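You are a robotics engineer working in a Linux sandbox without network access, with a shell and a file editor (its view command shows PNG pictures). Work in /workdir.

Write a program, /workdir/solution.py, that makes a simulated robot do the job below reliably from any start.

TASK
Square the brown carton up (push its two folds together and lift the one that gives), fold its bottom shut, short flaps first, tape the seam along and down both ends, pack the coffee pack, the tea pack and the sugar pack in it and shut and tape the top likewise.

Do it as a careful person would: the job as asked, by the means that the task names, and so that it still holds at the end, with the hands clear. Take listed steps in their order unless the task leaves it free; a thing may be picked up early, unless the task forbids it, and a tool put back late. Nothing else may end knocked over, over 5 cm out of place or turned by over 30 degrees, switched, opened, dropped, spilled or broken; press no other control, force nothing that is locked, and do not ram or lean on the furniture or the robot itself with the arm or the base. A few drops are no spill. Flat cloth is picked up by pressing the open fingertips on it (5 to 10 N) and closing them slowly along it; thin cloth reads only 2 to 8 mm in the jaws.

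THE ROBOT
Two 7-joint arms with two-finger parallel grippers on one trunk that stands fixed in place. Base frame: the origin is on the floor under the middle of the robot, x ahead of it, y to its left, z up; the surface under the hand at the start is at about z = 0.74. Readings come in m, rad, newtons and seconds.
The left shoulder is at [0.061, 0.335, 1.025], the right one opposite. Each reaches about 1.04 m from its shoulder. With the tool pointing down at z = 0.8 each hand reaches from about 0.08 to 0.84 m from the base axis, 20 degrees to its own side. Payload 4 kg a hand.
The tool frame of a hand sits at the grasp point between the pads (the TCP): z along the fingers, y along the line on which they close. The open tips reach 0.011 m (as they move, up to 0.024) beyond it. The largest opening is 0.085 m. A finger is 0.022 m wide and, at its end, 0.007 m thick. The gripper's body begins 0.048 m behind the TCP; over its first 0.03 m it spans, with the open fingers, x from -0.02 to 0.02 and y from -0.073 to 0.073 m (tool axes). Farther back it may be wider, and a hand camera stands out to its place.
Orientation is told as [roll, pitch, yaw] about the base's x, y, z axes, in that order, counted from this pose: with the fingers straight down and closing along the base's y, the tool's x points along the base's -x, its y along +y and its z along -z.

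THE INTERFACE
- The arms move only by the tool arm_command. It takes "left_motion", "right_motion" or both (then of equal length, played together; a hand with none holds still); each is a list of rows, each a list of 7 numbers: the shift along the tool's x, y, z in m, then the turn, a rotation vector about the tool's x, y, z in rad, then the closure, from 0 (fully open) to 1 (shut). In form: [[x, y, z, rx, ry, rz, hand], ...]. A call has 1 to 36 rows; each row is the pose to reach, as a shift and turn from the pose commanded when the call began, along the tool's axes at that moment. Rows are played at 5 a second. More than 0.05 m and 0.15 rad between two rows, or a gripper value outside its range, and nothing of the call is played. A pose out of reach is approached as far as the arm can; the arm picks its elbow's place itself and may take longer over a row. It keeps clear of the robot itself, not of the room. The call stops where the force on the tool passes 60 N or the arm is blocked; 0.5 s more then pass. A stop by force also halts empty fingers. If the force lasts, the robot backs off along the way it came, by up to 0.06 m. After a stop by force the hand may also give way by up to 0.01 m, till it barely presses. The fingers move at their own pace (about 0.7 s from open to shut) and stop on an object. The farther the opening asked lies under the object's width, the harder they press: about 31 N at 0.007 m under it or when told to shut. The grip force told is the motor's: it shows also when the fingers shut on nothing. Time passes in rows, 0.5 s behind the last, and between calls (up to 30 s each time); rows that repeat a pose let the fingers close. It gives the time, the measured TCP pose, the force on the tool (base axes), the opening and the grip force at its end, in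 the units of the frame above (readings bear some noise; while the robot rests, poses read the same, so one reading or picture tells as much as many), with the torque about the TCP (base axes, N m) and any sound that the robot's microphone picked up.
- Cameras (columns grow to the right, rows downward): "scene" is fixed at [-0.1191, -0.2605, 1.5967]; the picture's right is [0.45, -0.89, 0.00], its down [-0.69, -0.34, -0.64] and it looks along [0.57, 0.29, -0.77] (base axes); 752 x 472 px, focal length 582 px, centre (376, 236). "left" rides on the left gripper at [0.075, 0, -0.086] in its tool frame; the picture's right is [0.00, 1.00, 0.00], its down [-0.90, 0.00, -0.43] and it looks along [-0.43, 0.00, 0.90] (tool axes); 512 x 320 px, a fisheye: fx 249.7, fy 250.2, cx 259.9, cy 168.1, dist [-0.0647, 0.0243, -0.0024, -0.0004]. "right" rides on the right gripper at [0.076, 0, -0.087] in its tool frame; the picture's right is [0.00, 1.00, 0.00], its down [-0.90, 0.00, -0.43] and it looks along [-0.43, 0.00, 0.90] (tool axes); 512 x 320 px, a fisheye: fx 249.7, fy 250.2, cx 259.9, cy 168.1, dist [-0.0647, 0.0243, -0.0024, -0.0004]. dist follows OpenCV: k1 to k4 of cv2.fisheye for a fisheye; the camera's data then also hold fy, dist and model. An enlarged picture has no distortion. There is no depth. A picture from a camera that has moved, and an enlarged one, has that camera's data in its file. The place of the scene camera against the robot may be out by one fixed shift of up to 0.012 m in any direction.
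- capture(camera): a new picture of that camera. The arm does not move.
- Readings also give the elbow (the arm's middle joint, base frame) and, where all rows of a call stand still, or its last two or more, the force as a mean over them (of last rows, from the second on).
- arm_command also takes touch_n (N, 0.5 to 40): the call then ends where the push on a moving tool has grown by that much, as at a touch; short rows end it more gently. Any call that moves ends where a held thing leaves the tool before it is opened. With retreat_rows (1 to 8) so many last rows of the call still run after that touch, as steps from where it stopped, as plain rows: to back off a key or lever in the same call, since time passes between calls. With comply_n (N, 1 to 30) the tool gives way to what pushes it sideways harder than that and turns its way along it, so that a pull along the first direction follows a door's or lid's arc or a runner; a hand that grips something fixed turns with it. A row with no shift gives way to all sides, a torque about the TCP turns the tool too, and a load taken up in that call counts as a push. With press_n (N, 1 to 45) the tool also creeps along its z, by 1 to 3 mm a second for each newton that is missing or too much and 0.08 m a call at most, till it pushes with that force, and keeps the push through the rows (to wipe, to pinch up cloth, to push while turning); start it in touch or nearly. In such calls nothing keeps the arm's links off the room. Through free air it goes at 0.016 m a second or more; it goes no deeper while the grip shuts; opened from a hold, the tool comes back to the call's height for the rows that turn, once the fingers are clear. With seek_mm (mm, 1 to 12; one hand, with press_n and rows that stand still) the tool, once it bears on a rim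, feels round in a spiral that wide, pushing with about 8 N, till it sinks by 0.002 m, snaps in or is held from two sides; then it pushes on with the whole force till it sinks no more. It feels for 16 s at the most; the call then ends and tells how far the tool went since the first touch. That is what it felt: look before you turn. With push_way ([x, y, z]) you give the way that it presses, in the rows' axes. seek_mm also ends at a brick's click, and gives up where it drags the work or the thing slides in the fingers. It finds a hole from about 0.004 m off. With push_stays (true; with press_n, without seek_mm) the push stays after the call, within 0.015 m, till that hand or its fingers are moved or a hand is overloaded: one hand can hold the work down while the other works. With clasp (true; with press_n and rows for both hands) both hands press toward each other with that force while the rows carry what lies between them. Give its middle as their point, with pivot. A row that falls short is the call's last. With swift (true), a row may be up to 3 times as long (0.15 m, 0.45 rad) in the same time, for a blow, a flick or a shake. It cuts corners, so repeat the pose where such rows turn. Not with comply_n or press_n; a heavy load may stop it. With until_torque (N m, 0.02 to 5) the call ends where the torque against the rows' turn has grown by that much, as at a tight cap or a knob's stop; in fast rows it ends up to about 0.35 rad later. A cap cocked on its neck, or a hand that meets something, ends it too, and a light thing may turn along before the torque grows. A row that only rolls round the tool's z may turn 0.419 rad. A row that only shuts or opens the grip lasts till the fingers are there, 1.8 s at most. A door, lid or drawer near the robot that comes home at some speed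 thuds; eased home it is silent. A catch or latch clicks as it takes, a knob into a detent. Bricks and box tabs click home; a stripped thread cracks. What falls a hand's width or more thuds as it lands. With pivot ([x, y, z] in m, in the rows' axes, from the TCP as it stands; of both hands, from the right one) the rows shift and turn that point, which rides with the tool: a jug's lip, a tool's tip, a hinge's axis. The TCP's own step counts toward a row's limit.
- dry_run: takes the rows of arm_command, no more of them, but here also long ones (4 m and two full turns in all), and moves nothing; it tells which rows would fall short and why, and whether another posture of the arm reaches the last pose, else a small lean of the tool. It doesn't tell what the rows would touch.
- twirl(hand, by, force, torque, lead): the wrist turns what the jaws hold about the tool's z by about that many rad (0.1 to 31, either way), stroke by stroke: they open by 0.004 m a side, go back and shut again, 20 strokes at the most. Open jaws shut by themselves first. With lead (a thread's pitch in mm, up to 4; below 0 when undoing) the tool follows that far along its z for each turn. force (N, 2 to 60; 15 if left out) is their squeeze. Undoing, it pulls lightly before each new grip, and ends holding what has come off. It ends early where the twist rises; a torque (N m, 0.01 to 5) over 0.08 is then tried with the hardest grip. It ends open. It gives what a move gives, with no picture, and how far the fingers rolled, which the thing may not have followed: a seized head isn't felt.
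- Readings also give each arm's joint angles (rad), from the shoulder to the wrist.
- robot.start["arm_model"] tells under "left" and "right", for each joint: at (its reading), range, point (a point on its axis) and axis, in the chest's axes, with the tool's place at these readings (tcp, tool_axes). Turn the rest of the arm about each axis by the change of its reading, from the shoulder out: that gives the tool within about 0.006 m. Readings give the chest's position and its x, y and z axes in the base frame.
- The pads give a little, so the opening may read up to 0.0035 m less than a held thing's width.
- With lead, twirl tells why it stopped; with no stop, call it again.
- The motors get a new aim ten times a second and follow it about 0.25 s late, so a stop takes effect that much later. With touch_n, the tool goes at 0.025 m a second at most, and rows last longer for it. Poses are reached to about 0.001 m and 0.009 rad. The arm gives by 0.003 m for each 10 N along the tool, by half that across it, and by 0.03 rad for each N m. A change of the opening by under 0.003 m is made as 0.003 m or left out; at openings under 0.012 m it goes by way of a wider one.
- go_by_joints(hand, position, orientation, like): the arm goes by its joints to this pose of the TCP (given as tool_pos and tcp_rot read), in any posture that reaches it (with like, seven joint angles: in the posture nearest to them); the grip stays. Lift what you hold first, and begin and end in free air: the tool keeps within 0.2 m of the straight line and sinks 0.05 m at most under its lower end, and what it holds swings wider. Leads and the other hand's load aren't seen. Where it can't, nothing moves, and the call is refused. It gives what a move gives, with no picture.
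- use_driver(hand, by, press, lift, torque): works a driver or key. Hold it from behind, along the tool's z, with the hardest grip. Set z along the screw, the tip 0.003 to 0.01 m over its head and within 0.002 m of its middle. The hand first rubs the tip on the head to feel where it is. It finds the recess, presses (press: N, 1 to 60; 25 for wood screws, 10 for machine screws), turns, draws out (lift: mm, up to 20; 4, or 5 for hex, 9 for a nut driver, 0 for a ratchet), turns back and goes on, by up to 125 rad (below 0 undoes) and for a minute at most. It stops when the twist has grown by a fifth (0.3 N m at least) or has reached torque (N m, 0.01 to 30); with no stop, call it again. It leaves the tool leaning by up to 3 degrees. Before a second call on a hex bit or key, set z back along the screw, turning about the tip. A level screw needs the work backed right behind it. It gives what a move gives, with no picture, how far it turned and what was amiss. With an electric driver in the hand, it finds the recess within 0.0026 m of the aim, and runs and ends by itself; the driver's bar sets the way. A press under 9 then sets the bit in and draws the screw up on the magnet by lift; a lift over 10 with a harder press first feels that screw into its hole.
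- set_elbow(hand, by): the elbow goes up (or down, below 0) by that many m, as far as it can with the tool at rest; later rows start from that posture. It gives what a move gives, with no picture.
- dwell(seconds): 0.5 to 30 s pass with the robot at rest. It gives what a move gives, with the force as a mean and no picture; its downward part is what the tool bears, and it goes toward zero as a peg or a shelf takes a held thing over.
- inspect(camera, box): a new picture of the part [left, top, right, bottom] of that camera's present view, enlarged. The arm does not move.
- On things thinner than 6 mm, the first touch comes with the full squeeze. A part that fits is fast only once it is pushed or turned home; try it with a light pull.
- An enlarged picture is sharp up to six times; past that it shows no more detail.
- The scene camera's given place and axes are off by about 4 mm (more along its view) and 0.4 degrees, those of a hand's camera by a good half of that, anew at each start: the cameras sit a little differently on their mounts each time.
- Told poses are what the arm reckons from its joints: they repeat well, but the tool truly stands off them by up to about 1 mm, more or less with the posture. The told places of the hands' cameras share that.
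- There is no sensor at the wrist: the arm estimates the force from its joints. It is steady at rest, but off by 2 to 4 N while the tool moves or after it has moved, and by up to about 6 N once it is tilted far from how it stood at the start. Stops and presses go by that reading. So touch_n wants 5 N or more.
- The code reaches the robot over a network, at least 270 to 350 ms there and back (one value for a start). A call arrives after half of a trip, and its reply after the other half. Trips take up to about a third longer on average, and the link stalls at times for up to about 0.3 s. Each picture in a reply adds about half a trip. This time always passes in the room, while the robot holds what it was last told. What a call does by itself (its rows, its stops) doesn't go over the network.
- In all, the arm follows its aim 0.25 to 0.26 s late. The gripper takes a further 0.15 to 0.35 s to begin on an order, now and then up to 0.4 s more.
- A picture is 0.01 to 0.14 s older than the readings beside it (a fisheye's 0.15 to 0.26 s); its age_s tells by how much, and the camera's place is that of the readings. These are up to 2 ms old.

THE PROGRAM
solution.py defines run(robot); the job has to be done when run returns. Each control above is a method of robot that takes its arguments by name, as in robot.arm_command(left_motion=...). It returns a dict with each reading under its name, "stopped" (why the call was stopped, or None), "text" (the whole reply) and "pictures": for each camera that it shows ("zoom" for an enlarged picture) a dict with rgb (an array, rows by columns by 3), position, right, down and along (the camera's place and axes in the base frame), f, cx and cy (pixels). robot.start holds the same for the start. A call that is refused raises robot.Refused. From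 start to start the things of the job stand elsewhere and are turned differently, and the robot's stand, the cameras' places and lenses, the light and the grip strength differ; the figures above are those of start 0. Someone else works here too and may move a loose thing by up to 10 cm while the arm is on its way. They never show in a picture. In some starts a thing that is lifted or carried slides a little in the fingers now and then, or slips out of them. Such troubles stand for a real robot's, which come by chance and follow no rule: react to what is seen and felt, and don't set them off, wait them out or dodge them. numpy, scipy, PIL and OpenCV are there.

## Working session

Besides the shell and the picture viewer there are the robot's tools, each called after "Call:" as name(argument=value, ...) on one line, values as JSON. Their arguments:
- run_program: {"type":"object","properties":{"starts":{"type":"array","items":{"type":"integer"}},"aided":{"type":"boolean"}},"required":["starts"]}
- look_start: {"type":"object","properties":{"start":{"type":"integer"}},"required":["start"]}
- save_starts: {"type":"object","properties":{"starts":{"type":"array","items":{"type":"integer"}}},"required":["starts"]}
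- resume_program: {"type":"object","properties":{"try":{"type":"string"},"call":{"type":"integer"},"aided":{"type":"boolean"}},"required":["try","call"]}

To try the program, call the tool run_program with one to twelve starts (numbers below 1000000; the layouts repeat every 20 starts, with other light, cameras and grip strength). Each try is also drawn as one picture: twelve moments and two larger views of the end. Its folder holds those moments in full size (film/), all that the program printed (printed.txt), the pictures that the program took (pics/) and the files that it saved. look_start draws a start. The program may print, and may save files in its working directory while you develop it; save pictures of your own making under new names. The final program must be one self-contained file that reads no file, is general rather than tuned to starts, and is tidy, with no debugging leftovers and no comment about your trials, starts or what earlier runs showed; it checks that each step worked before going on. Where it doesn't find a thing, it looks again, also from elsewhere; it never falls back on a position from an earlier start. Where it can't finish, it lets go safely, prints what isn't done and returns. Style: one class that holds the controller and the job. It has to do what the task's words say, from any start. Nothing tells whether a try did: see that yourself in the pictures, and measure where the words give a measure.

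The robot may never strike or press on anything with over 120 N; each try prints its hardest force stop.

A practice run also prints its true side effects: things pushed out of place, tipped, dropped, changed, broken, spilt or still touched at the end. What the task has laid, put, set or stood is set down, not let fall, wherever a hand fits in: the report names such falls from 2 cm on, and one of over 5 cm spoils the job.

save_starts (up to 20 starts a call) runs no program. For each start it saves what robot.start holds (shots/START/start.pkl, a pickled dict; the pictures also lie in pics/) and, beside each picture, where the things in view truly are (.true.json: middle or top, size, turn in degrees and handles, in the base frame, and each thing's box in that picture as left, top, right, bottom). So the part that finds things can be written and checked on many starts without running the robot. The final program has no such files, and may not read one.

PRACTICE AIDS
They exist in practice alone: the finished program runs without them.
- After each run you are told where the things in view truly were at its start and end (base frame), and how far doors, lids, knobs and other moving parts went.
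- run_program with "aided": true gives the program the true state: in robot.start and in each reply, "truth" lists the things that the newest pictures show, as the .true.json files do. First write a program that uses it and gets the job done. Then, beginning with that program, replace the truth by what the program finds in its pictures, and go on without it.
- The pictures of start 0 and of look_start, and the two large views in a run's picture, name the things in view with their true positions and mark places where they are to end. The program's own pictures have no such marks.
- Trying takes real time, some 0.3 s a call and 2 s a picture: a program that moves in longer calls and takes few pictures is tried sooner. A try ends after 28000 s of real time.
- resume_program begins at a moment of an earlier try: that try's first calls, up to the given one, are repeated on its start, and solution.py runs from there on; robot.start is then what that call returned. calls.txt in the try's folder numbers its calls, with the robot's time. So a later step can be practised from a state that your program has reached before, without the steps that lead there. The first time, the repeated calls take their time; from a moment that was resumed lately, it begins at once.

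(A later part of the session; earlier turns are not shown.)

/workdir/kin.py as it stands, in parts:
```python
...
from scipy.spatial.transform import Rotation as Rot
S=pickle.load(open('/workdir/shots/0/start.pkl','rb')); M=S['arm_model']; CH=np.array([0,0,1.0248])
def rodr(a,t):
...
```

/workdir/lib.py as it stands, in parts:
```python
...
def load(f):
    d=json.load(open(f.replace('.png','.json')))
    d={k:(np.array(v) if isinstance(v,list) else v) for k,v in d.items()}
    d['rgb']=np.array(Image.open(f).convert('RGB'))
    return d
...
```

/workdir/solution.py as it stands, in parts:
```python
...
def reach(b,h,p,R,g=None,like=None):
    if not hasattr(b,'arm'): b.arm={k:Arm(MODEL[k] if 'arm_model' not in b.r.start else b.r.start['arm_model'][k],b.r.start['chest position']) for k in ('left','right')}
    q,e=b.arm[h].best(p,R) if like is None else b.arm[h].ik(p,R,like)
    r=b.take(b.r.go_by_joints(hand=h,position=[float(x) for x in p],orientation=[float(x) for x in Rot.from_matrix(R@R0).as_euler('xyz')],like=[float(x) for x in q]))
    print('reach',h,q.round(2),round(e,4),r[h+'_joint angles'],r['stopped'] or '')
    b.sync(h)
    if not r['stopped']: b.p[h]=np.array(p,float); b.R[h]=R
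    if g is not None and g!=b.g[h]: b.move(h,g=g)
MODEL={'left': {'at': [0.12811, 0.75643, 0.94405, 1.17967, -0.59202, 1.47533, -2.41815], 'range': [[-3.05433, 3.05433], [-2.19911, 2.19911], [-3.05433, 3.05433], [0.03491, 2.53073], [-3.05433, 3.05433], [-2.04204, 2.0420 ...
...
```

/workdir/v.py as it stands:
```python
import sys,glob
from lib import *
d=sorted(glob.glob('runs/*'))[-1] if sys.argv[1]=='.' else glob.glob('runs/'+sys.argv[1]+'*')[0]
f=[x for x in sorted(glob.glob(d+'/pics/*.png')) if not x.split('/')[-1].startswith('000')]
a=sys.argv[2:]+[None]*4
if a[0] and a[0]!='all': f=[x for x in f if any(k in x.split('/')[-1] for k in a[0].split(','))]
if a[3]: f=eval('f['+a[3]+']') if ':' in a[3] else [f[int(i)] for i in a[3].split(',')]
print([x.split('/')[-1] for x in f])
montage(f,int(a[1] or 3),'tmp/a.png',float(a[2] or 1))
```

View /workdir/tmp/a.png

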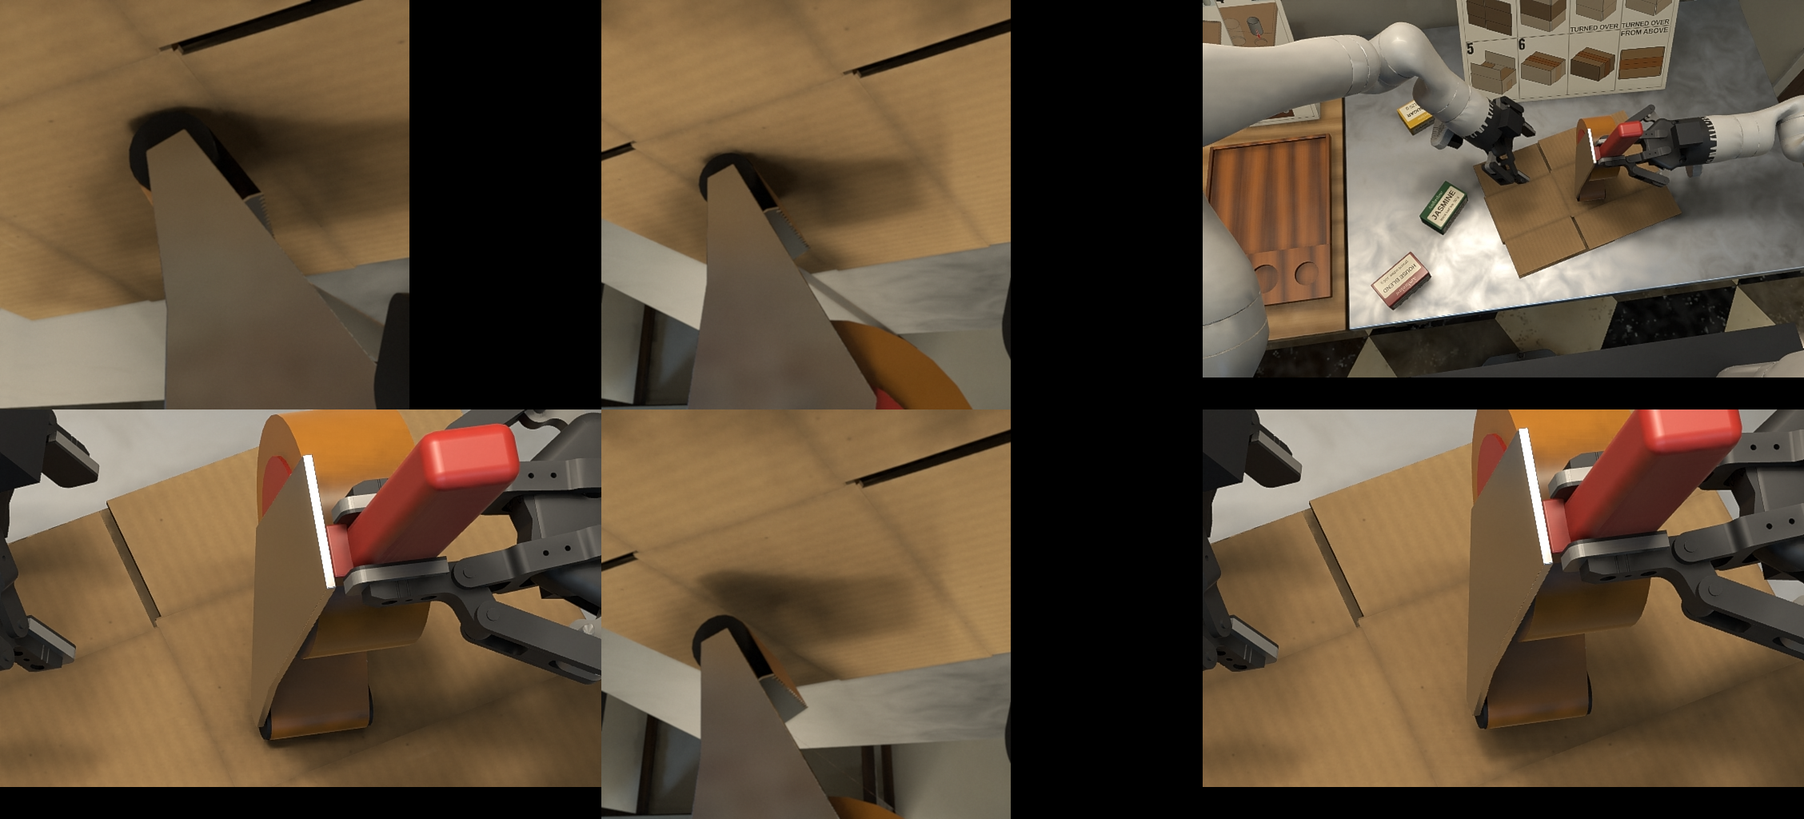

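```bash
cd /workdir
cat > dev/ctl.py <<'EOF'
import numpy as np
import cv2
from scipy.spatial.transform import Rotation

X, Y, Z = np.eye(3)
HANDS = ("left", "right")
SIDE = {"left": 1.0, "right": -1.0}
DOWN = np.diag([-1.0, 1.0, -1.0])
rad = np.radians


def vec(*a):
    return np.array(a, float)


def unit(v):
    return np.asarray(v, float) / np.linalg.norm(v)


def turn(axis, angle):
    x, y, z = unit(axis)
    k = np.array([[0, -z, y], [z, 0, -x], [-y, x, 0]])
    return np.eye(3) + np.sin(angle) * k + (1 - np.cos(angle)) * k @ k


def rotvec(m):
    return Rotation.from_matrix(m).as_rotvec()


def heading(yaw):
    return vec(np.cos(yaw), np.sin(yaw), 0)


def axes(z, x):
    """Tool axes with the fingers along z and the camera on the side x."""
    z = unit(z)
    x = unit(x - z * (x @ z))
    return np.column_stack([x, np.cross(z, x), z])


def closure(opening):
    return float(np.clip(1 - opening / 0.085, 0, 1))


def tip_length(opening):
    """How far the fingertips reach beyond the TCP."""
    return float(np.interp(opening, [0, 0.02, 0.035, 0.05, 0.07, 0.085], [0.024, 0.0235, 0.0225, 0.0205, 0.016, 0.011]))


class Failed(Exception):
    pass


class Ctl:
    def __init__(self, robot):
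        self.robot = robot
        self.now = dict(robot.start)
        self.model = robot.start.get("arm_model") or MODEL
        self.chest = np.array(robot.start.get("chest position", [0, 0, 1.0248]))
        self.p, self.R, self.g = {}, {}, {}
        for hand in HANDS:
            self.p[hand], self.R[hand] = self.measured(hand)
            self.g[hand] = closure(self.opening(hand)) if self.now[hand + "_grip_force"] < 10 else 1.0

    def call(self, control, **args):
        reply = getattr(self.robot, control)(**args)
        self.now.update(reply)
        return reply

    def measured(self, hand):
        return (np.array(self.now[hand + "_tool_pos"]),
                Rotation.from_euler("xyz", self.now[hand + "_tcp_rot"]).as_matrix() @ DOWN)

    def opening(self, hand):
        return self.now[hand + "_gripper_width"]

    def force(self, hand):
        return np.array(self.now[hand + "_force"])

    def forward(self, hand, q):
        m = self.model[hand]
        R, t, points, spins = np.eye(3), self.chest, [], []
        for axis, point, at, angle in zip(m["axis"], np.array(m["point"]), m["at"], q):
            points.append(R @ point + t)
            spins.append(R @ axis)
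            step = turn(axis, angle - at)
            R, t = R @ step, t + R @ (point - step @ point)
        return R @ m["tcp"] + t, R @ np.array(m["tool_axes"]).T, np.array(points), np.array(spins)

    def inverse(self, hand, p, R, q, rounds=40):
        """Joint angles near q for a pose, elbow up and out, and how far they miss it."""
        low, high = np.array(self.model[hand]["range"]).T
        q = np.array(q, float)
        for k in range(rounds):
            at, facing, points, spins = self.forward(hand, q)
            miss = np.r_[p - at, 0.3 * rotvec(R @ facing.T)]
            J = np.vstack([np.cross(spins, at - points).T, 0.3 * spins.T])
            pinv = J.T @ np.linalg.inv(J @ J.T + 1e-4 * np.eye(6))
            step = pinv @ miss
            if k < rounds - 5:
                wish = -3 * ((2 * q - low - high) / (high - low)) ** 7
                wish[:3] += np.cross(spins[:3], points[3] - points[:3]) @ vec(0, SIDE[hand], 3)
                step += 0.15 * (np.eye(7) - pinv @ J) @ wish
            q = np.clip(q + step * min(1, 0.4 / (abs(step).max() + 1e-9)), low, high)
        return q, np.linalg.norm(miss)

    def posture(self, hand, p, R):
        """The most comfortable joint angles for a pose, and their cost."""
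        m = self.model[hand]
        low, high = np.array(m["range"]).T
        wrist = p - 0.309 * R[:, 2] - m["point"][1] - self.chest
        swing = np.arctan2(wrist[1], wrist[0]) * np.sign(m["axis"][0][2])
        found = []
        for q5 in (0, 1.4, -1.4):
            for q7 in (-1.6, 1.6):
                q, miss = self.inverse(hand, p, R, [swing, 0.5, 0, 1.4, q5, 1.2, q7])
                tight = np.maximum(0, 0.6 - np.minimum(q - low, high - q))
                found.append((100 * miss + 3 * tight @ tight + 0.1 * abs(q[2]) + 0.1 * abs(q[4])
                              + (q[1] < -0.3) + 0.5 * (q[5] < 0), q))
        cost, q = min(found, key=lambda f: f[0])
        return q, cost

    def reach(self, hand, p, R, opening=None):
        """Go through free air into a comfortable posture."""
        q, cost = self.posture(hand, p, R)
        reply = self.call("go_by_joints", hand=hand, position=p.tolist(), like=q.tolist(),
                          orientation=Rotation.from_matrix(R @ DOWN).as_euler("xyz").tolist())
        self.note("reach", hand, np.round(q, 2), round(cost, 2), reply["stopped"] or "")
        self.p[hand], self.R[hand] = self.measured(hand) if reply["stopped"] else (p, R)
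        if opening is not None and closure(opening) != self.g[hand]:
            self.move(hand, opening=opening)

    def play(self, rows, **options):
        """Play rows of (position, axes, closure) for one or both hands; tell what stopped them."""
        count = max(map(len, rows.values()))
        rows = {hand: r + r[-1:] * (count - len(r)) for hand, r in rows.items()}
        for first in range(0, count, 36):
            motions = {}
            for hand, r in rows.items():
                back = self.R[hand].T
                motions[hand + "_motion"] = [np.r_[back @ (p - self.p[hand]), rotvec(back @ R), g].tolist()
                                             for p, R, g in r[first:first + 36]]
            reply = self.call("arm_command", **motions, **options)
            for hand, r in rows.items():
                self.p[hand], self.R[hand], self.g[hand] = r[first:first + 36][-1]
                if reply["stopped"]:
                    self.p[hand], self.R[hand] = self.measured(hand)
            for l in reply["text"].split("\n"):
                if any(k in l for k in ("reach", "sound", "heard", "slid", "short")): self.note("   !", l[:220])
            if reply["stopped"]:
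                self.note("   stop", reply["stopped"][:200] if "touch_n" not in options else "touch")
                return reply["stopped"]
        return None

    def follow(self, poses, speed=0.2, spin=0.6, **options):
        """Lead the hands together through lists of poses, at so many m and rad a second."""
        rows = {hand: [] for hand in poses}
        last = {hand: (self.p[hand], self.R[hand], self.g[hand]) for hand in poses}
        for group in zip(*poses.values()):
            legs = {}
            for hand, pose in zip(poses, group):
                p, R, g = last[hand]
                last[hand] = (pose[0], pose[1], closure(pose[2]) if len(pose) > 2 else g)
                legs[hand] = (p, R, pose[0] - p, rotvec(pose[1] @ R.T))
            count = max(max(np.linalg.norm(shift) / speed, np.linalg.norm(w) / spin) for _, _, shift, w in legs.values())
            count = max(1, int(np.ceil(5 * count - 1e-6)))
            for hand, (p, R, shift, w) in legs.items():
                rows[hand] += [(p + shift * s, Rotation.from_rotvec(w * s).as_matrix() @ R, last[hand][2])
                               for s in np.arange(1, count + 1) / count]
        return self.play(rows, **options)

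    def move(self, hand, p=None, R=None, opening=None, **options):
        pose = (self.p[hand] if p is None else p, self.R[hand] if R is None else R)
        return self.follow({hand: [pose if opening is None else pose + (opening,)]}, **options)

    def shift(self, hand, by, **options):
        return self.move(hand, self.p[hand] + by, **options)

    def shift_both(self, left, right, **options):
        return self.follow({h: [(self.p[h] + by, self.R[h])] for h, by in zip(HANDS, (left, right))}, **options)

    def rest(self, seconds=0.5):
        self.call("dwell", seconds=seconds)

    def note(self, *a):
        print(*a)

    def sh(self, tag, *hands):
        L = self.now
        print(tag, f"t{L['time']:.0f}", *[f"|{h[0]} {np.round(L[h+'_tool_pos'],4).tolist()} F{L[h+'_force']} w{L[h+'_gripper_width']}" for h in hands or HANDS])

    def see(self, cam="scene", quiet=False):
        r = self.call("capture", camera=cam)
        T = self.T = {t["name"].replace("brown carton ", ""): t for t in r.get("truth", [])}
        s = lambda k: "".join(w[0] for w in k.split())
        if not quiet:
            print("  ", " ".join(f"{s(k)}={v['now']:.0f}" for k, v in sorted(T.items()) if "now" in v), [v for k, v in T.get("brown carton", {}).items() if k in ("centre", "yaw", "tilt")])
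        return T
EOF
python3 - <<'EOF'
import pickle
S=pickle.load(open('/workdir/shots/0/start.pkl','rb'))
open('/workdir/dev/ctl.py','a').write('MODEL='+repr(S['arm_model'])+'\n')
EOF
cat > dev/steps.py <<'EOF'
TABLE = 0.74
class Job(Ctl):
    def carry_pack(self, at, yaw, height, to, to_yaw):
        hand = "left"
        best = min(((self.posture(hand, at, axes(-Z, heading(yaw + k)))[1], k) for k in (0, np.pi)))[1]
        R = axes(-Z, heading(yaw + best))
        p = vec(at[0], at[1], TABLE + 0.028)
        self.reach(hand, p + 0.12 * Z, R, 0.085)
        self.move(hand, p); self.move(hand, opening=0.0); self.shift(hand, 0.08 * Z)
        d = (to_yaw - yaw + np.pi / 2) % np.pi - np.pi / 2
        self.move(hand, vec(to[0], to[1], p[2] + 0.08), turn(Z, d) @ R)
        self.shift(hand, -0.08 * Z, speed=0.1); self.move(hand, opening=0.085); self.shift(hand, 0.12 * Z)

    def slide(self, c, yaw, goal):
        def pose(hand, c, yaw, z):
            u = heading(yaw + np.pi / 2)
            return c + SIDE[hand] * 0.11 * u + (z + tip_length(0.06)) * Z, axes(-Z, SIDE[hand] * u)
        for hand in HANDS:
            self.reach(hand, *pose(hand, c, yaw, 0.15), 0.06)
        self.follow({h: [pose(h, c, yaw, 0.022)] for h in HANDS})
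        for hand in HANDS:
            self.shift(hand, -0.025 * Z, speed=0.01, touch_n=7); self.sh("press", hand)
        z = {h: self.p[h][2] - TABLE - tip_length(0.06) - 0.0015 for h in HANDS}
        self.follow({h: [pose(h, c + (goal - c) * s, yaw * (1 - s), z[h]) for s in np.linspace(0, 1, 9)] for h in HANDS}, speed=0.05, spin=0.3)
        self.sh("slid")
        self.shift_both(0.04 * Z, 0.04 * Z)

    def square(self, c, over=145):
        u = Y
        A = c + 0.172 * u
        B = A - 0.202 * u + 0.003 * Z
        w = 0.04
        def stop(theta, back=0.0, up=0.0):
            t = rad(max(0, theta - 60))
            R = axes(-Z * np.cos(t) - u * np.sin(t), u)
            edge = A + (0.023 + back) * u + (0.0015 + up) * Z
            return edge - 0.011 * R[:, 0] - tip_length(0.05) * R[:, 2], R
        def hook(theta, back=0.0, up=0.0):
            th = rad(theta)
            along = np.cos(th) * u - np.sin(th) * Z
            out = -np.sin(th) * u - np.cos(th) * Z
            C = B - 0.14 * along + 0.003 * out
            t = rad(30) if theta <= 90 else np.arcsin(0.5 * np.sin(th))
            R = axes(u * np.sin(t) - Z * np.cos(t), X)
            n = u * np.cos(t) + Z * np.sin(t)
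            if theta <= 60:
                P = C + np.interp(theta, [2, 10, 60], [0.0, 0.004, 0.013]) * R[:, 2]
            else:
                P = C + np.interp(theta, [60, 90, 145], [0.013, 0.018, 0.016]) * along
            return P + n * w / 2 - tip_length(w) * R[:, 2] - back * u + up * Z, R
        self.move("left", *stop(0, 0.01, 0.06), 0.05); self.move("left", *stop(0, 0.01))
        self.shift("right", 0.1 * Z)
        self.reach("right", *hook(2, 0.012, 0.14), w); self.move("right", *hook(2, 0.012, 0.01))
        self.move("right", *hook(2, 0.012), speed=0.02); self.sh("down")
        self.follow({"left": [stop(0)], "right": [hook(2)]}, speed=0.02); self.sh("in")
        for ths in ([4, 6], [8, 10], [15, 20], [25, 30], [35, 40, 45, 50, 55, 60], [65, 70, 75, 80, 85, 90]):
            self.follow({"left": [stop(t) for t in ths], "right": [hook(t) for t in ths]}, speed=0.04); self.sh(ths[-1])
            if ths[-1] in (20, 90): self.see()
        self.shift("right", -0.015 * Z, speed=0.01, touch_n=7); self.sh("clamp")
        dz = self.p["right"][2] - hook(90)[0][2] - 0.002
        self.move("right", *hook(90, up=dz)); self.sh("clamp")
        self.move("left", *stop(90, 0.04, 0.02)); self.shift("left", vec(0, 0.1, 0.16)); self.see()
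        ths = np.arange(95, over + 1, 5)
        self.follow({"right": [hook(t, up=dz) for t in ths]}, speed=0.05); self.sh("over"); self.see()
        self.follow({"right": [hook(t, up=dz) for t in ths[::-1]]}, speed=0.05); self.sh("back"); self.see()
        self.shift("right", vec(0, -0.03, 0.04), speed=0.05); self.see()
        self.rest(20); self.see()
EOF
cat > mk.sh <<'EOF'
#!/bin/bash
cat dev/ctl.py dev/steps.py dev/$1 > solution.py
EOF
cat > dev/r.py <<'EOF'
def run(robot):
    j=Job(robot)
    j.carry_pack(vec(0.453,0.131,0),rad(-40),0.038,vec(0.76,0.2),0)
    j.slide(vec(0.463,-0.124,TABLE),rad(14),vec(0.45,-0.06,TABLE)); j.see()
    j.square(vec(0.45,-0.06,TABLE))
EOF
./mk.sh r.py
```

```text
(no output)
```

Call:
run_program(starts=[5], aided=true)

```text
start 5: the program ran to its end; ended at 128 s after 47 calls; force stops 0; side effects: none; picture: runs/010_start5/film.png
truly, at the start (base frame, m): brown carton middle [0.446, -0.056, 0.742], turned -76.0 degrees; coffee pack middle [0.324, 0.219, 0.76], turned 125.0 degrees; brown carton inside top [0.403, -0.067, 0.813], turned -76.0 degrees; tea pack middle [0.453, 0.131, 0.759], turned -40.0 degrees; sugar pack middle [0.668, 0.156, 0.756], turned 117.0 degrees; brown carton back wall middle [0.48, -0.191, 0.751], turned to 178.0 degrees (shut 90.0, open 0.0); brown carton back top flap middle [0.564, -0.17, 0.751], turned to 0.0 degrees (shut 90.0, open 0.0); brown carton back bottom flap middle [0.396, -0.212, 0.751], turned to 0.0 degrees (shut 90.0, open 0.0); brown carton front top flap middle [0.53, -0.035, 0.742], turned to 0.0 degrees (shut 90.0, open 0.0); carton leaflet middle [0.766, -0.149, 0.873], turned -92.0 degrees; brown carton left wall middle [0.438, -0.026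, 0.748], turned to 2.0 degrees (shut 90.0, open 0.0); red tape gun middle [0.457, -0.407, 0.769], turned 0.0 degrees; brown carton left top flap middle [0.518, -0.006, 0.748], turned to 0.0 degrees (shut 90.0, open 0.0); brown carton front bottom flap middle [0.362, -0.077, 0.742], turned to 0.0 degrees (shut 90.0, open 0.0); brown carton left bottom flap middle [0.359, -0.047, 0.748], turned to 0.0 degrees (shut 90.0, open 0.0); serving board middle [0.48, 0.465, 0.748], turned -90.0 degrees
truly, at the end (base frame, m): brown carton middle [0.45, 0.011, 0.742], turned -90.0 degrees; coffee pack middle [0.324, 0.219, 0.76], turned 125.0 degrees; brown carton inside top [0.406, 0.01, 0.813], turned -90.0 degrees; tea pack middle [0.76, 0.201, 0.759], turned 0.0 degrees; sugar pack middle [0.668, 0.156, 0.756], turned 117.0 degrees; brown carton back wall middle [0.452, -0.129, 0.751], turned to 178.0 degrees (shut 90.0, open 0.0); brown carton back bottom flap middle [0.365, -0.13, 0.751], turned to 0.0 degrees (shut 90.0, open 0.0); brown carton back top flap middle [0.538, -0.128, 0.751], turned to 0.0 degrees (shut 90.0, open 0.0); brown carton left wall middle [0.45, 0.041, 0.748], turned to 2.0 degrees (shut 90.0, open 0.0); brown carton front bottom flap middle [0.364, 0.01, 0.742], turned to 0.1 degrees (shut 90.0, open 0.0); brown carton front top flap middle [0.537, 0.012, 0.742], turned to 0.0 degrees (shut 90.0, open 0.0); brown carton left bottom flap middle [0.368, 0.04, 0.748], turned to 0.0 degrees (shut 90.0, open 0.0); brown carton left top flap middle [0.533, 0.042, 0.748], turned to 0.0 degrees (shut 90.0, open 0.0); serving board middle [0.48, 0.465, 0.748], turned -90.0 degrees; carton leaflet middle [0.766, -0.149, 0.873], turned -92.0 degrees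; red tape gun middle [0.457, -0.407, 0.769], turned 0.0 degrees
truly, parts that move: brown carton back wall turns from 90 (shut) to 0 (open) degrees: 178 at the start, 178 to 178 on the way, 178 at the end; brown carton back top flap turns from 90 (shut) to 0 (open) degrees: 0 at the start, 0 to 0 on the way, 0 at the end; brown carton back bottom flap turns from 90 (shut) to 0 (open) degrees: 0 at the start, 0 to 0 on the way, 0 at the end; brown carton front top flap turns from 90 (shut) to 0 (open) degrees: 0 at the start, 0 to 0 on the way, 0 at the end; brown carton left wall turns from 90 (shut) to 0 (open) degrees: 2 at the start, 2 to 2 on the way, 2 at the end; brown carton left top flap turns from 90 (shut) to 0 (open) degrees: 0 at the start, 0 to 0 on the way, 0 at the end; brown carton front bottom flap turns from 90 (shut) to 0 (open) degrees: 0 at the start, 0 to 0.1 on the way, 0.1 at the end; brown carton left bottom flap turns from 90 (shut) to 0 (open) degrees: 0 at the start, 0 to 0 on the way, 0 at the end
0.95  0.61  0.34  1.49 -0.22  1.08 -2.37] 0.06 
reach right [ 0.21  0.46 -0.03  1.74  0.01  0.94 -1.56] 0.0 
   stop touch
press t48 |l [0.4365, -0.0174, 0.7686] F[0.7, 1.3, 0.7] w0.0598
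   stop touch
press t50 |r [0.4898, -0.2307, 0.7711] F[0.5, -0.4, 2.5] w0.0605
slid t53 |l [0.4494, 0.0506, 0.7682] F[-1.1, 1.1, 1.5] w0.0605 |r [0.4509, -0.1703, 0.7712] F[2.0, -2.6, 4.9] w0.0605
   bbf=0 btf=0 bw=178 fbf=0 ftf=0 lbf=0 ltf=0 lw=2 [[0.45, 0.008, 0.742], -89.0, 0]
reach right [-0.25  0.44 -0.12  1.94 -0.59  0.94  0.53] 0.07 
down t71 |l [0.4501, 0.1342, 0.7621] F[0.4, 0.5, 0.3] w0.05 |r [0.4499, -0.2352, 0.7732] F[2.3, 0.4, 1.2] w0.0405
in t72 |l [0.4505, 0.1241, 0.7622] F[0.9, -0.1, -1.0] w0.05 |r [0.4494, -0.223, 0.7733] F[3.6, -1.7, -0.2] w0.0405
6 t74 |l [0.4503, 0.1242, 0.7623] F[0.9, -0.1, -0.6] w0.05 |r [0.4496, -0.2218, 0.7822] F[2.1, 1.3, -0.3] w0.0405
10 t75 |l [0.4503, 0.1242, 0.7623] F[0.9, -0.1, -0.4] w0.05 |r [0.4498, -0.2199, 0.7899] F[1.2, -0.8, -1.5] w0.0405
20 t76 |l [0.4503, 0.1242, 0.7623] F[0.8, -0.1, -0.4] w0.05 |r [0.45, -0.2127, 0.8116] F[1.6, -1.8, -0.9] w0.0405
   bbf=0 btf=0 bw=178 fbf=0 ftf=0 lbf=0 ltf=0 lw=2 [[0.45, 0.011, 0.742], -90.0, 0]
30 t78 |l [0.4503, 0.1242, 0.7623] F[0.8, -0.1, -0.4] w0.05 |r [0.4502, -0.2026, 0.8326] F[3.3, -1.6, 0.5] w0.0405
60 t82 |l [0.4503, 0.1242, 0.7623] F[0.9, -0.2, -0.4] w0.05 |r [0.4498, -0.1495, 0.8805] F[0.1, -1.7, -0.5] w0.0405
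90 t85 |l [0.4504, 0.136, 0.765] F[-0.6, 0.7, -2.1] w0.05 |r [0.4498, -0.0864, 0.8939] F[0.1, 0.5, -1.6] w0.0405
   bbf=0 btf=0 bw=178 fbf=0 ftf=0 lbf=0 ltf=0 lw=2 [[0.45, 0.011, 0.742], -90.0, 0]
clamp t88 |l [0.4505, 0.136, 0.7649] F[-0.7, 0.7, -2.1] w0.05 |r [0.4503, -0.0862, 0.8783] F[1.3, 0.4, 0.4] w0.0405
clamp t89 |l [0.4505, 0.136, 0.7649] F[-0.7, 0.8, -2.1] w0.05 |r [0.4504, -0.0863, 0.8775] F[2.6, 0.0, 0.9] w0.0405
   bbf=0 btf=0 bw=178 fbf=0 ftf=0 lbf=0 ltf=0 lw=2 [[0.45, 0.011, 0.742], -90.0, 0]
over t98 |l [0.4507, 0.2755, 0.9449] F[-0.5, 0.7, -1.3] w0.05 |r [0.4501, 0.0226, 0.8259] F[1.0, -1.6, 0.5] w0.0405
   bbf=0 btf=0 bw=178 fbf=0 ftf=0 lbf=0 ltf=0 lw=2 [[0.45, 0.011, 0.742], -90.0, 0]
back t104 |l [0.4507, 0.2756, 0.9449] F[0.1, 1.0, -1.7] w0.05 |r [0.4503, -0.0759, 0.8768] F[1.8, -0.8, 0.2] w0.0405
   bbf=0 btf=0 bw=178 fbf=0 ftf=0 lbf=0 ltf=0 lw=2 [[0.45, 0.011, 0.742], -90.0, 0]
   bbf=0 btf=0 bw=178 fbf=0 ftf=0 lbf=0 ltf=0 lw=2 [[0.45, 0.011, 0.742], -90.0, 0]
   bbf=0 btf=0 bw=178 fbf=0 ftf=0 lbf=0 ltf=0 lw=2 [[0.45, 0.011, 0.742], -90.0, 0]
```

```bash
cd /workdir; python3 v.py . all 4 0.6
```

```text
['024_scene.png', '038_scene.png', '043_scene.png', '049_scene.png', '052_scene.png', '055_scene.png', '057_scene.png', '060_scene.png']
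```

```bash
cd /workdir; grep -n "" runs/010_start5/calls.txt | sed -n 20,27p; python3 - <<'EOF'
s=open('/workdir/dev/steps.py').read()
a=s.index('        self.move("left", *stop(0, 0.01, 0.06)'); b=s.index('        for ths in (')
s=s[:a]+'''        if not resume:
            self.move("left", *stop(0, 0.01, 0.06), 0.05); self.move("left", *stop(0, 0.01))
            self.shift("right", 0.1 * Z)
            self.reach("right", *hook(2, 0.012, 0.14), w); self.move("right", *hook(2, 0.012, 0.01))
            self.move("right", *hook(2, 0.012), speed=0.02); self.sh("down")
        self.follow({"left": [stop(0)], "right": [hook(2)]}, speed=0.02); self.sh("in")
        self.shift("right", 0.02 * u, speed=0.005, touch_n=7); self.sh("pushed")
        dy = self.p["right"][1] - hook(2)[0][1] + 0.0015
        hook0 = hook
        hook = lambda t, up=0.0: hook0(t, -dy * np.interp(t, [20, 60], [1, 0]), up)
'''+s[b:]
s=s.replace("over=145):","over=145, resume=False):")
open('/workdir/dev/steps.py','w').write(s)
EOF
cat > dev/r.py <<'EOF'
def run(robot):
    j=Job(robot)
    j.square(vec(0.45,-0.06,TABLE),resume=True)
EOF
./mk.sh r.py
```

```text
20:20 56.8 s arm_command
21:21 58.3 s arm_command
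22:22 66.4 s go_by_joints
23:23 68.0 s arm_command
24:24 69.6 s arm_command
25:25 71.0 s arm_command
26:26 72.4 s arm_command
27:27 73.6 s arm_command
```

Call:
resume_program(try="010_start5", call=25, aided=true)

```text
start 5: the program ran to its end; ended at 131 s after 23 calls; force stops 0; side effects: none; picture: runs/011_start5/film.png
truly, at the start (base frame, m): brown carton middle [0.446, -0.056, 0.742], turned -76.0 degrees; coffee pack middle [0.324, 0.219, 0.76], turned 125.0 degrees; brown carton inside top [0.403, -0.067, 0.813], turned -76.0 degrees; tea pack middle [0.453, 0.131, 0.759], turned -40.0 degrees; sugar pack middle [0.668, 0.156, 0.756], turned 117.0 degrees; brown carton back wall middle [0.48, -0.191, 0.751], turned to 178.0 degrees (shut 90.0, open 0.0); brown carton back top flap middle [0.564, -0.17, 0.751], turned to 0.0 degrees (shut 90.0, open 0.0); brown carton back bottom flap middle [0.396, -0.212, 0.751], turned to 0.0 degrees (shut 90.0, open 0.0); brown carton front top flap middle [0.53, -0.035, 0.742], turned to 0.0 degrees (shut 90.0, open 0.0); carton leaflet middle [0.766, -0.149, 0.873], turned -92.0 degrees; brown carton left wall middle [0.438, -0.026, 0.748], turned to 2.0 degrees (shut 90.0, open 0.0); red tape gun middle [0.457, -0.407, 0.769], turned 0.0 degrees; brown carton left top flap middle [0.518, -0.006, 0.748], turned to 0.0 degrees (shut 90.0, open 0.0); brown carton front bottom flap middle [0.362, -0.077, 0.742], turned to 0.0 degrees (shut 90.0, open 0.0); brown carton left bottom flap middle [0.359, -0.047, 0.748], turned to 0.0 degrees (shut 90.0, open 0.0); serving board middle [0.48, 0.465, 0.748], turned -90.0 degrees
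truly, at the end (base frame, m): brown carton middle [0.452, 0.225, 0.742], turned -90.0 degrees; coffee pack middle [0.281, 0.328, 0.76], turned 148.0 degrees; brown carton inside top [0.407, 0.225, 0.813], turned -90.0 degrees; tea pack middle [0.76, 0.201, 0.759], turned 0.0 degrees; sugar pack middle [0.668, 0.156, 0.756], turned 117.0 degrees; brown carton left wall middle [0.452, 0.269, 0.785], turned to 34.9 degrees (shut 90.0, open 0.0); brown carton left bottom flap middle [0.37, 0.269, 0.785], turned to 1.0 degrees (shut 90.0, open 0.0); brown carton left top flap middle [0.535, 0.268, 0.785], turned to 0.0 degrees (shut 90.0, open 0.0); brown carton back wall middle [0.451, 0.11, 0.826], turned to 145.1 degrees (shut 90.0, open 0.0); brown carton back bottom flap middle [0.365, 0.111, 0.826], turned to -0.0 degrees (shut 90.0, open 0.0); brown carton back top flap middle [0.538, 0.11, 0.826], turned to -0.0 degrees (shut 90.0, open 0.0); brown carton front bottom flap middle [0.366, 0.225, 0.742], turned to 0.1 degrees (shut 90.0, open 0.0); brown carton front top flap middle [0.538, 0.224, 0.742], turned to 0.1 degrees (shut 90.0, open 0.0); brown carton right wall middle [0.451, 0.066, 0.782], turned to 34.9 degrees (shut 90.0, open 0.0); brown carton right bottom flap middle [0.368, 0.067, 0.782], turned to -0.0 degrees (shut 90.0, open 0.0); brown carton right top flap middle [0.533, 0.066, 0.782], turned to -0.0 degrees (shut 90.0, open 0.0)
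truly, parts that move: brown carton back wall turns from 90 (shut) to 0 (open) degrees: 178 at the start, 88.7 to 178 on the way, 145.1 at the end; brown carton back top flap turns from 90 (shut) to 0 (open) degrees: 0 at the start, 0 to 0 on the way, -0 at the end; brown carton back bottom flap turns from 90 (shut) to 0 (open) degrees: 0 at the start, 0 to 0 on the way, -0 at the end; brown carton front top flap turns from 90 (shut) to 0 (open) degrees: 0 at the start, 0 to 0.1 on the way, 0.1 at the end; brown carton left wall turns from 90 (shut) to 0 (open) degrees: 2 at the start, 2 to 91.3 on the way, 34.9 at the end; brown carton left top flap turns from 90 (shut) to 0 (open) degrees: 0 at the start, 0 to 0 on the way, 0 at the end; brown carton front bottom flap turns from 90 (shut) to 0 (open) degrees: 0 at the start, 0 to 0.1 on the way, 0.1 at the end; brown carton left bottom flap turns from 90 (shut) to 0 (open) degrees: 0 at the start, 0 to 1 on the way, 1 at the end
in t72 |l [0.4505, 0.1234, 0.7625] F[0.6, 0.4, -0.6] w0.05 |r [0.4501, -0.2233, 0.7745] F[2.5, -1.2, 1.6] w0.0405
   stop touch
pushed t76 |l [0.4509, 0.1267, 0.7623] F[0.2, 1.1, 0.6] w0.05 |r [0.4511, -0.2161, 0.7741] F[1.8, -2.5, -0.8] w0.0405
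6 t77 |l [0.4509, 0.1278, 0.7623] F[0.6, 3.8, 1.5] w0.05 |r [0.4493, -0.2146, 0.7821] F[0.7, -4.0, -2.4] w0.0408
10 t78 |l [0.4508, 0.1288, 0.7624] F[0.7, 4.8, 1.4] w0.05 |r [0.4489, -0.2134, 0.7896] F[2.0, -4.6, -1.1] w0.0408
20 t80 |l [0.4508, 0.1308, 0.7622] F[0.6, 8.4, 1.3] w0.05 |r [0.4495, -0.2088, 0.8122] F[1.3, -9.3, 1.4] w0.0415
   bbf=0 btf=0 bw=178 fbf=0 ftf=0 lbf=0 ltf=0 lw=2 [[0.451, 0.021, 0.753], -90.0, 6]
30 t82 |l [0.4511, 0.1329, 0.7623] F[0.7, 12.7, 1.2] w0.05 |r [0.4499, -0.2033, 0.8333] F[0.5, -13.5, 1.6] w0.0422
60 t85 |l [0.4516, 0.1451, 0.762] F[1.1, 30.6, 3.8] w0.05 |r [0.4544, -0.1725, 0.8863] F[1.0, -37.3, 10.3] w0.0459
90 t88 |l [0.4507, 0.1382, 0.7649] F[-0.4, 3.9, -4.7] w0.05 |r [0.4493, -0.0883, 0.8961] F[0.6, -3.3, 2.8] w0.0428
   bbf=-0 btf=-0 bw=92 fbf=0 ftf=0 lbf=0 ltf=0 lw=88 rbf=-0 rtf=-0 rw=88 [[0.451, 0.018, 0.747], -90.0, 3]
   stop touch
clamp t90 |l [0.4507, 0.1386, 0.7646] F[-0.6, 3.7, -4.3] w0.05 |r [0.4497, -0.088, 0.8965] F[0.6, -3.4, 3.4] w0.0415
clamp t92 |l [0.4506, 0.1386, 0.7646] F[-0.8, 3.1, -3.2] w0.05 |r [0.4493, -0.0857, 0.8966] F[2.1, -3.4, 4.6] w0.0415
   bbf=-0 btf=-0 bw=121 fbf=0 ftf=0 lbf=0 ltf=0 lw=59 rbf=-0 rtf=-0 rw=59 [[0.45, 0.068, 0.748], -90.0, 3]
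over t101 |l [0.45, 0.2768, 0.9459] F[-0.3, 0.7, -1.2] w0.05 |r [0.4489, 0.023, 0.8428] F[1.6, -1.0, 0.5] w0.0408
   bbf=-0 btf=-0 bw=145 fbf=0 ftf=0 lbf=1 ltf=0 lw=35 rbf=-0 [[0.452, 0.225, 0.742], -90.0, 0]
back t107 |l [0.45, 0.2768, 0.9458] F[-0.3, 0.9, -1.6] w0.05 |r [0.4496, -0.0755, 0.894] F[0.7, 1.3, 1.0] w0.0408
   bbf=-0 btf=-0 bw=145 fbf=0 ftf=0 lbf=1 ltf=0 lw=35 rbf=-0 rtf=-0 rw=35 [[0.452, 0.225, 0.742], -90.0, 0]
   bbf=-0 btf=-0 bw=145 fbf=0 ftf=0 lbf=1 ltf=0 lw=35 rbf=-0 rtf=-0 rw=35 [[0.452, 0.225, 0.742], -90.0, 0]
   bbf=-0 btf=-0 bw=145 fbf=0 ftf=0 lbf=1 ltf=0 lw=35 rbf=-0 rtf=-0 rw=35 [[0.452, 0.225, 0.742], -90.0, 0]
```

```bash
cd /workdir; cat > dev/r.py <<'EOF'
def run(robot):
    j=Job(robot); u=Y
    j.shift_both(0.04*Z,0.04*Z)
    def tip(y,z,t,w=0.0):
        "finger whose axis leans by t (top toward +u); y is the tip's middle"
        R=axes(-Z*np.cos(t)-u*np.sin(t),X)
        return vec(0.45,y,TABLE+z)-0.024*R[:,2],R,w
    j.shift('left',0.1*Z); j.reach('left',*tip(0.13,0.15,0)[:2],0.0)
    for tl,tr,zr,lift in [(15,12,0.003,0.02),(15,-15,0.0115,0.02),(0,12,0.003,0.02),(15,12,0.003,0.05)]:
        T=j.see(quiet=True); a=T['brown carton']['centre'][1]+0.1
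        L=lambda y,z:tip(y,z,rad(tl)); Rr=lambda y,z:tip(y,z,rad(tr))
        j.follow({'left':[L(a+0.02,0.04),L(a+0.02,0.006)],'right':[Rr(a-0.34-0.022,0.04),Rr(a-0.34-0.022,zr+0.003)]},speed=0.08)
        j.follow({'left':[L(a+0.008,0.0025 if tl else 0.001)],'right':[Rr(a-0.34-0.012,zr)]},speed=0.02)
        j.shift('right',0.014*u,speed=0.02); j.sh(f'{tl} {tr} pre')
        j.shift('right',lift*Z+lift**2/0.68*u,speed=0.03); out=[]
        for k in range(14):
            j.shift('right',0.003*u,speed=0.015); f=j.force('left')[1]; out.append(f)
            if f<max(out)-3: break
        print(out); j.see()
        j.shift('right',-lift*Z-0.012*u,speed=0.03); j.shift('right',-0.05*u,speed=0.03); j.shift_both(0.04*Z,0.04*Z); j.see()
EOF
./mk.sh r.py
```

```text
(no output)
```

Call:
resume_program(try="010_start5", call=25, aided=true)

```text
start 5: the program ran to its end; ended at 194 s after 100 calls; force stops 0; side effects: none; picture: runs/012_start5/film.png
truly, at the start (base frame, m): brown carton middle [0.446, -0.056, 0.742], turned -76.0 degrees; coffee pack middle [0.324, 0.219, 0.76], turned 125.0 degrees; brown carton inside top [0.403, -0.067, 0.813], turned -76.0 degrees; tea pack middle [0.453, 0.131, 0.759], turned -40.0 degrees; sugar pack middle [0.668, 0.156, 0.756], turned 117.0 degrees; brown carton back wall middle [0.48, -0.191, 0.751], turned to 178.0 degrees (shut 90.0, open 0.0); brown carton back top flap middle [0.564, -0.17, 0.751], turned to 0.0 degrees (shut 90.0, open 0.0); brown carton back bottom flap middle [0.396, -0.212, 0.751], turned to 0.0 degrees (shut 90.0, open 0.0); brown carton front top flap middle [0.53, -0.035, 0.742], turned to 0.0 degrees (shut 90.0, open 0.0); carton leaflet middle [0.766, -0.149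, 0.873], turned -92.0 degrees; brown carton left wall middle [0.438, -0.026, 0.748], turned to 2.0 degrees (shut 90.0, open 0.0); red tape gun middle [0.457, -0.407, 0.769], turned 0.0 degrees; brown carton left top flap middle [0.518, -0.006, 0.748], turned to 0.0 degrees (shut 90.0, open 0.0); brown carton front bottom flap middle [0.362, -0.077, 0.742], turned to 0.0 degrees (shut 90.0, open 0.0); brown carton left bottom flap middle [0.359, -0.047, 0.748], turned to 0.0 degrees (shut 90.0, open 0.0); serving board middle [0.48, 0.465, 0.748], turned -90.0 degrees
truly, at the end (base frame, m): brown carton middle [0.452, 0.02, 0.742], turned -90.0 degrees; coffee pack middle [0.324, 0.219, 0.76], turned 125.0 degrees; brown carton inside top [0.407, 0.02, 0.813], turned -90.0 degrees; tea pack middle [0.76, 0.201, 0.759], turned 0.0 degrees; sugar pack middle [0.668, 0.156, 0.756], turned 117.0 degrees; brown carton left wall middle [0.452, 0.05, 0.748], turned to 2.0 degrees (shut 90.0, open 0.0); brown carton back wall middle [0.451, -0.12, 0.751], turned to 178.0 degrees (shut 90.0, open 0.0); brown carton left bottom flap middle [0.37, 0.051, 0.748], turned to 0.0 degrees (shut 90.0, open 0.0); brown carton left top flap middle [0.535, 0.05, 0.748], turned to 0.0 degrees (shut 90.0, open 0.0); brown carton front bottom flap middle [0.366, 0.021, 0.742], turned to 0.1 degrees (shut 90.0, open 0.0); brown carton back bottom flap middle [0.365, -0.119, 0.751], turned to 0.0 degrees (shut 90.0, open 0.0); brown carton back top flap middle [0.537, -0.121, 0.751], turned to 0.0 degrees (shut 90.0, open 0.0); brown carton front top flap middle [0.538, 0.019, 0.742], turned to 0.0 degrees (shut 90.0, open 0.0); red tape gun middle [0.457, -0.407, 0.769], turned 0.0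 degrees; carton leaflet middle [0.766, -0.149, 0.873], turned -92.0 degrees; serving board middle [0.48, 0.465, 0.748], turned -90.0 degrees
truly, parts that move: brown carton back wall turns from 90 (shut) to 0 (open) degrees: 178 at the start, 177.9 to 178 on the way, 178 at the end; brown carton back top flap turns from 90 (shut) to 0 (open) degrees: 0 at the start, 0 to 0 on the way, 0 at the end; brown carton back bottom flap turns from 90 (shut) to 0 (open) degrees: 0 at the start, 0 to 0 on the way, 0 at the end; brown carton front top flap turns from 90 (shut) to 0 (open) degrees: 0 at the start, 0 to 0 on the way, 0 at the end; brown carton left wall turns from 90 (shut) to 0 (open) degrees: 2 at the start, 2 to 2.1 on the way, 2 at the end; brown carton left top flap turns from 90 (shut) to 0 (open) degrees: 0 at the start, 0 to 0 on the way, 0 at the end; brown carton front bottom flap turns from 90 (shut) to 0 (open) degrees: 0 at the start, 0 to 0.1 on the way, 0.1 at the end; brown carton left bottom flap turns from 90 (shut) to 0 (open) degrees: 0 at the start, 0 to 0 on the way, 0 at the end
reach left [ 0.53  0.44  0.08  1.74 -0.04  0.96 -0.43] 0.01 
15 12 pre t87 |l [0.4505, 0.1278, 0.7655] F[-0.2, 10.7, -1.2] w0.0 |r [0.4494, -0.231, 0.767] F[-0.9, -11.6, 0.3] w0.0
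[np.float64(12.2), np.float64(13.4), np.float64(15.6), np.float64(17.6), np.float64(19.3), np.float64(21.6), np.float64(23.1), np.float64(25.2), np.float64(27.1), np.float64(30.1), np.float64(33.1), np.float64(35.1), np.float64(36.3), np.float64(38.0)]
   bbf=0 btf=0 bw=178 fbf=0 ftf=0 lbf=0 ltf=0 lw=2 rbf=-0 rtf=-0 rw=2 [[0.452, 0.038, 0.747], -90.0, 3]
   bbf=0 btf=0 bw=178 fbf=0 ftf=0 lbf=0 ltf=0 lw=2 rbf=-0 rtf=-0 rw=2 [[0.45, 0.011, 0.742], -89.0, 0]
15 -15 pre t115 |l [0.4505, 0.125, 0.7655] F[-0.5, 1.0, -1.2] w0.0 |r [0.45, -0.234, 0.7745] F[0.9, -2.4, 0.9] w0.0
[np.float64(1.0), np.float64(1.0), np.float64(1.0), np.float64(0.9), np.float64(1.0), np.float64(1.1), np.float64(1.1), np.float64(1.0), np.float64(1.0), np.float64(1.0), np.float64(0.9), np.float64(0.9), np.float64(1.0), np.float64(1.0)]
   bbf=0 btf=0 bw=178 fbf=0 ftf=0 lbf=0 ltf=0 lw=2 rbf=-0 rtf=-0 rw=2 [[0.452, 0.014, 0.742], -90.0, 0]
   bbf=0 bw=178 fbf=0 ftf=0 lbf=0 ltf=0 lw=2 rbf=-0 rtf=-0 rw=2 [[0.452, 0.014, 0.742], -90.0, 0]
0 12 pre t143 |l [0.4499, 0.1275, 0.7655] F[0.0, 9.6, 3.2] w0.0 |r [0.4493, -0.2264, 0.7664] F[0.5, -13.4, 1.6] w0.0
[np.float64(11.1), np.float64(12.6), np.float64(14.9), np.float64(17.1), np.float64(18.8), np.float64(20.2), np.float64(23.0), np.float64(25.6), np.float64(27.4), np.float64(28.0), np.float64(31.6), np.float64(33.9), np.float64(36.0), np.float64(37.7)]
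   bbf=0 btf=0 bw=178 fbf=0 ftf=0 lbf=0 ltf=0 lw=2 rbf=-0 rtf=-0 rw=2 [[0.452, 0.043, 0.746], -91.0, 3]
   bbf=0 btf=0 bw=178 fbf=0 ftf=0 lbf=0 ltf=0 lw=2 rbf=-0 rtf=-0 rw=2 [[0.452, 0.017, 0.742], -90.0, 0]
15 12 pre t170 |l [0.4504, 0.1358, 0.765] F[-0.9, 9.0, -0.4] w0.0 |r [0.4493, -0.2233, 0.7659] F[0.8, -10.8, 0.7] w0.0
[np.float64(10.7), np.float64(12.7), np.float64(14.7), np.float64(17.1), np.float64(19.1), np.float64(20.7), np.float64(22.2), np.float64(24.2), np.float64(26.0), np.float64(27.4), np.float64(28.7), np.float64(31.5), np.float64(34.3), np.float64(35.8)]
   bbf=0 btf=0 bw=178 fbf=0 ftf=0 lbf=0 ltf=0 lw=2 rbf=-0 rtf=-0 rw=2 [[0.454, 0.045, 0.756], -91.0, 8]
   bbf=0 btf=0 bw=178 fbf=0 ftf=0 lbf=0 ltf=0 lw=2 rbf=-0 rtf=-0 rw=2 [[0.452, 0.02, 0.742], -90.0, 0]
```

```bash
cd /workdir; cat > dev/r.py <<'EOF'
def run(robot):
    j=Job(robot); u=Y
    j.shift_both(0.04*Z,0.04*Z)
    def tip(h,y,z,t):
        "narrow side, leaning outward by t; (y,z) is the tip's inner edge"
        o=SIDE[h]*u; R=axes(-Z*np.cos(t)-o*np.sin(t),o)
        return vec(0.45,y,TABLE+z)+0.011*R[:,0]-tip_length(.05)*R[:,2],R,0.05
    j.shift('right',0.1*Z); j.reach('right',*tip('right',-0.24,0.15,0.3)[:2],0.05)
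    for tl,zl,tr,zr,lift in [(0,.002,20,0.0085,0.02),(7,.0035,20,0.0085,0.02),(7,.0035,15,0.0068,0.02),(0,.002,20,0.0085,0.08)]:
        T=j.see(quiet=True); a=T['brown carton']['centre'][1]+0.1
        L=lambda y,z:tip('left',y,z,rad(tl)); Rr=lambda y,z:tip('right',y,z,rad(tr))
        j.follow({'left':[L(a+0.01,0.04),L(a+0.01,0.008)],'right':[Rr(a-0.34-0.012,0.04),Rr(a-0.34-0.012,zr+0.003)]},speed=0.08)
        j.follow({'left':[L(a+0.001,zl)],'right':[Rr(a-0.34-0.003,zr)]},speed=0.02)
        j.shift('right',0.009*u,speed=0.02); j.sh(f'{tl} {zl} {tr} {zr} pre')
        j.shift('right',lift*Z+lift**2/0.68*u,speed=0.03); out=[]
        for k in range(12):
            j.shift('right',0.003*u,speed=0.015); f=j.force('left')[1]; out.append(float(f))
            if f<max(out)-3 or (k>3 and f<4): break
        print(out); j.see()
        j.shift('right',-lift*Z-0.012*u,speed=0.03); j.shift('right',-0.04*u,speed=0.03); j.shift_both(0.04*Z,0.04*Z); j.see()
EOF
./mk.sh r.py
```

```text
(no output)
```

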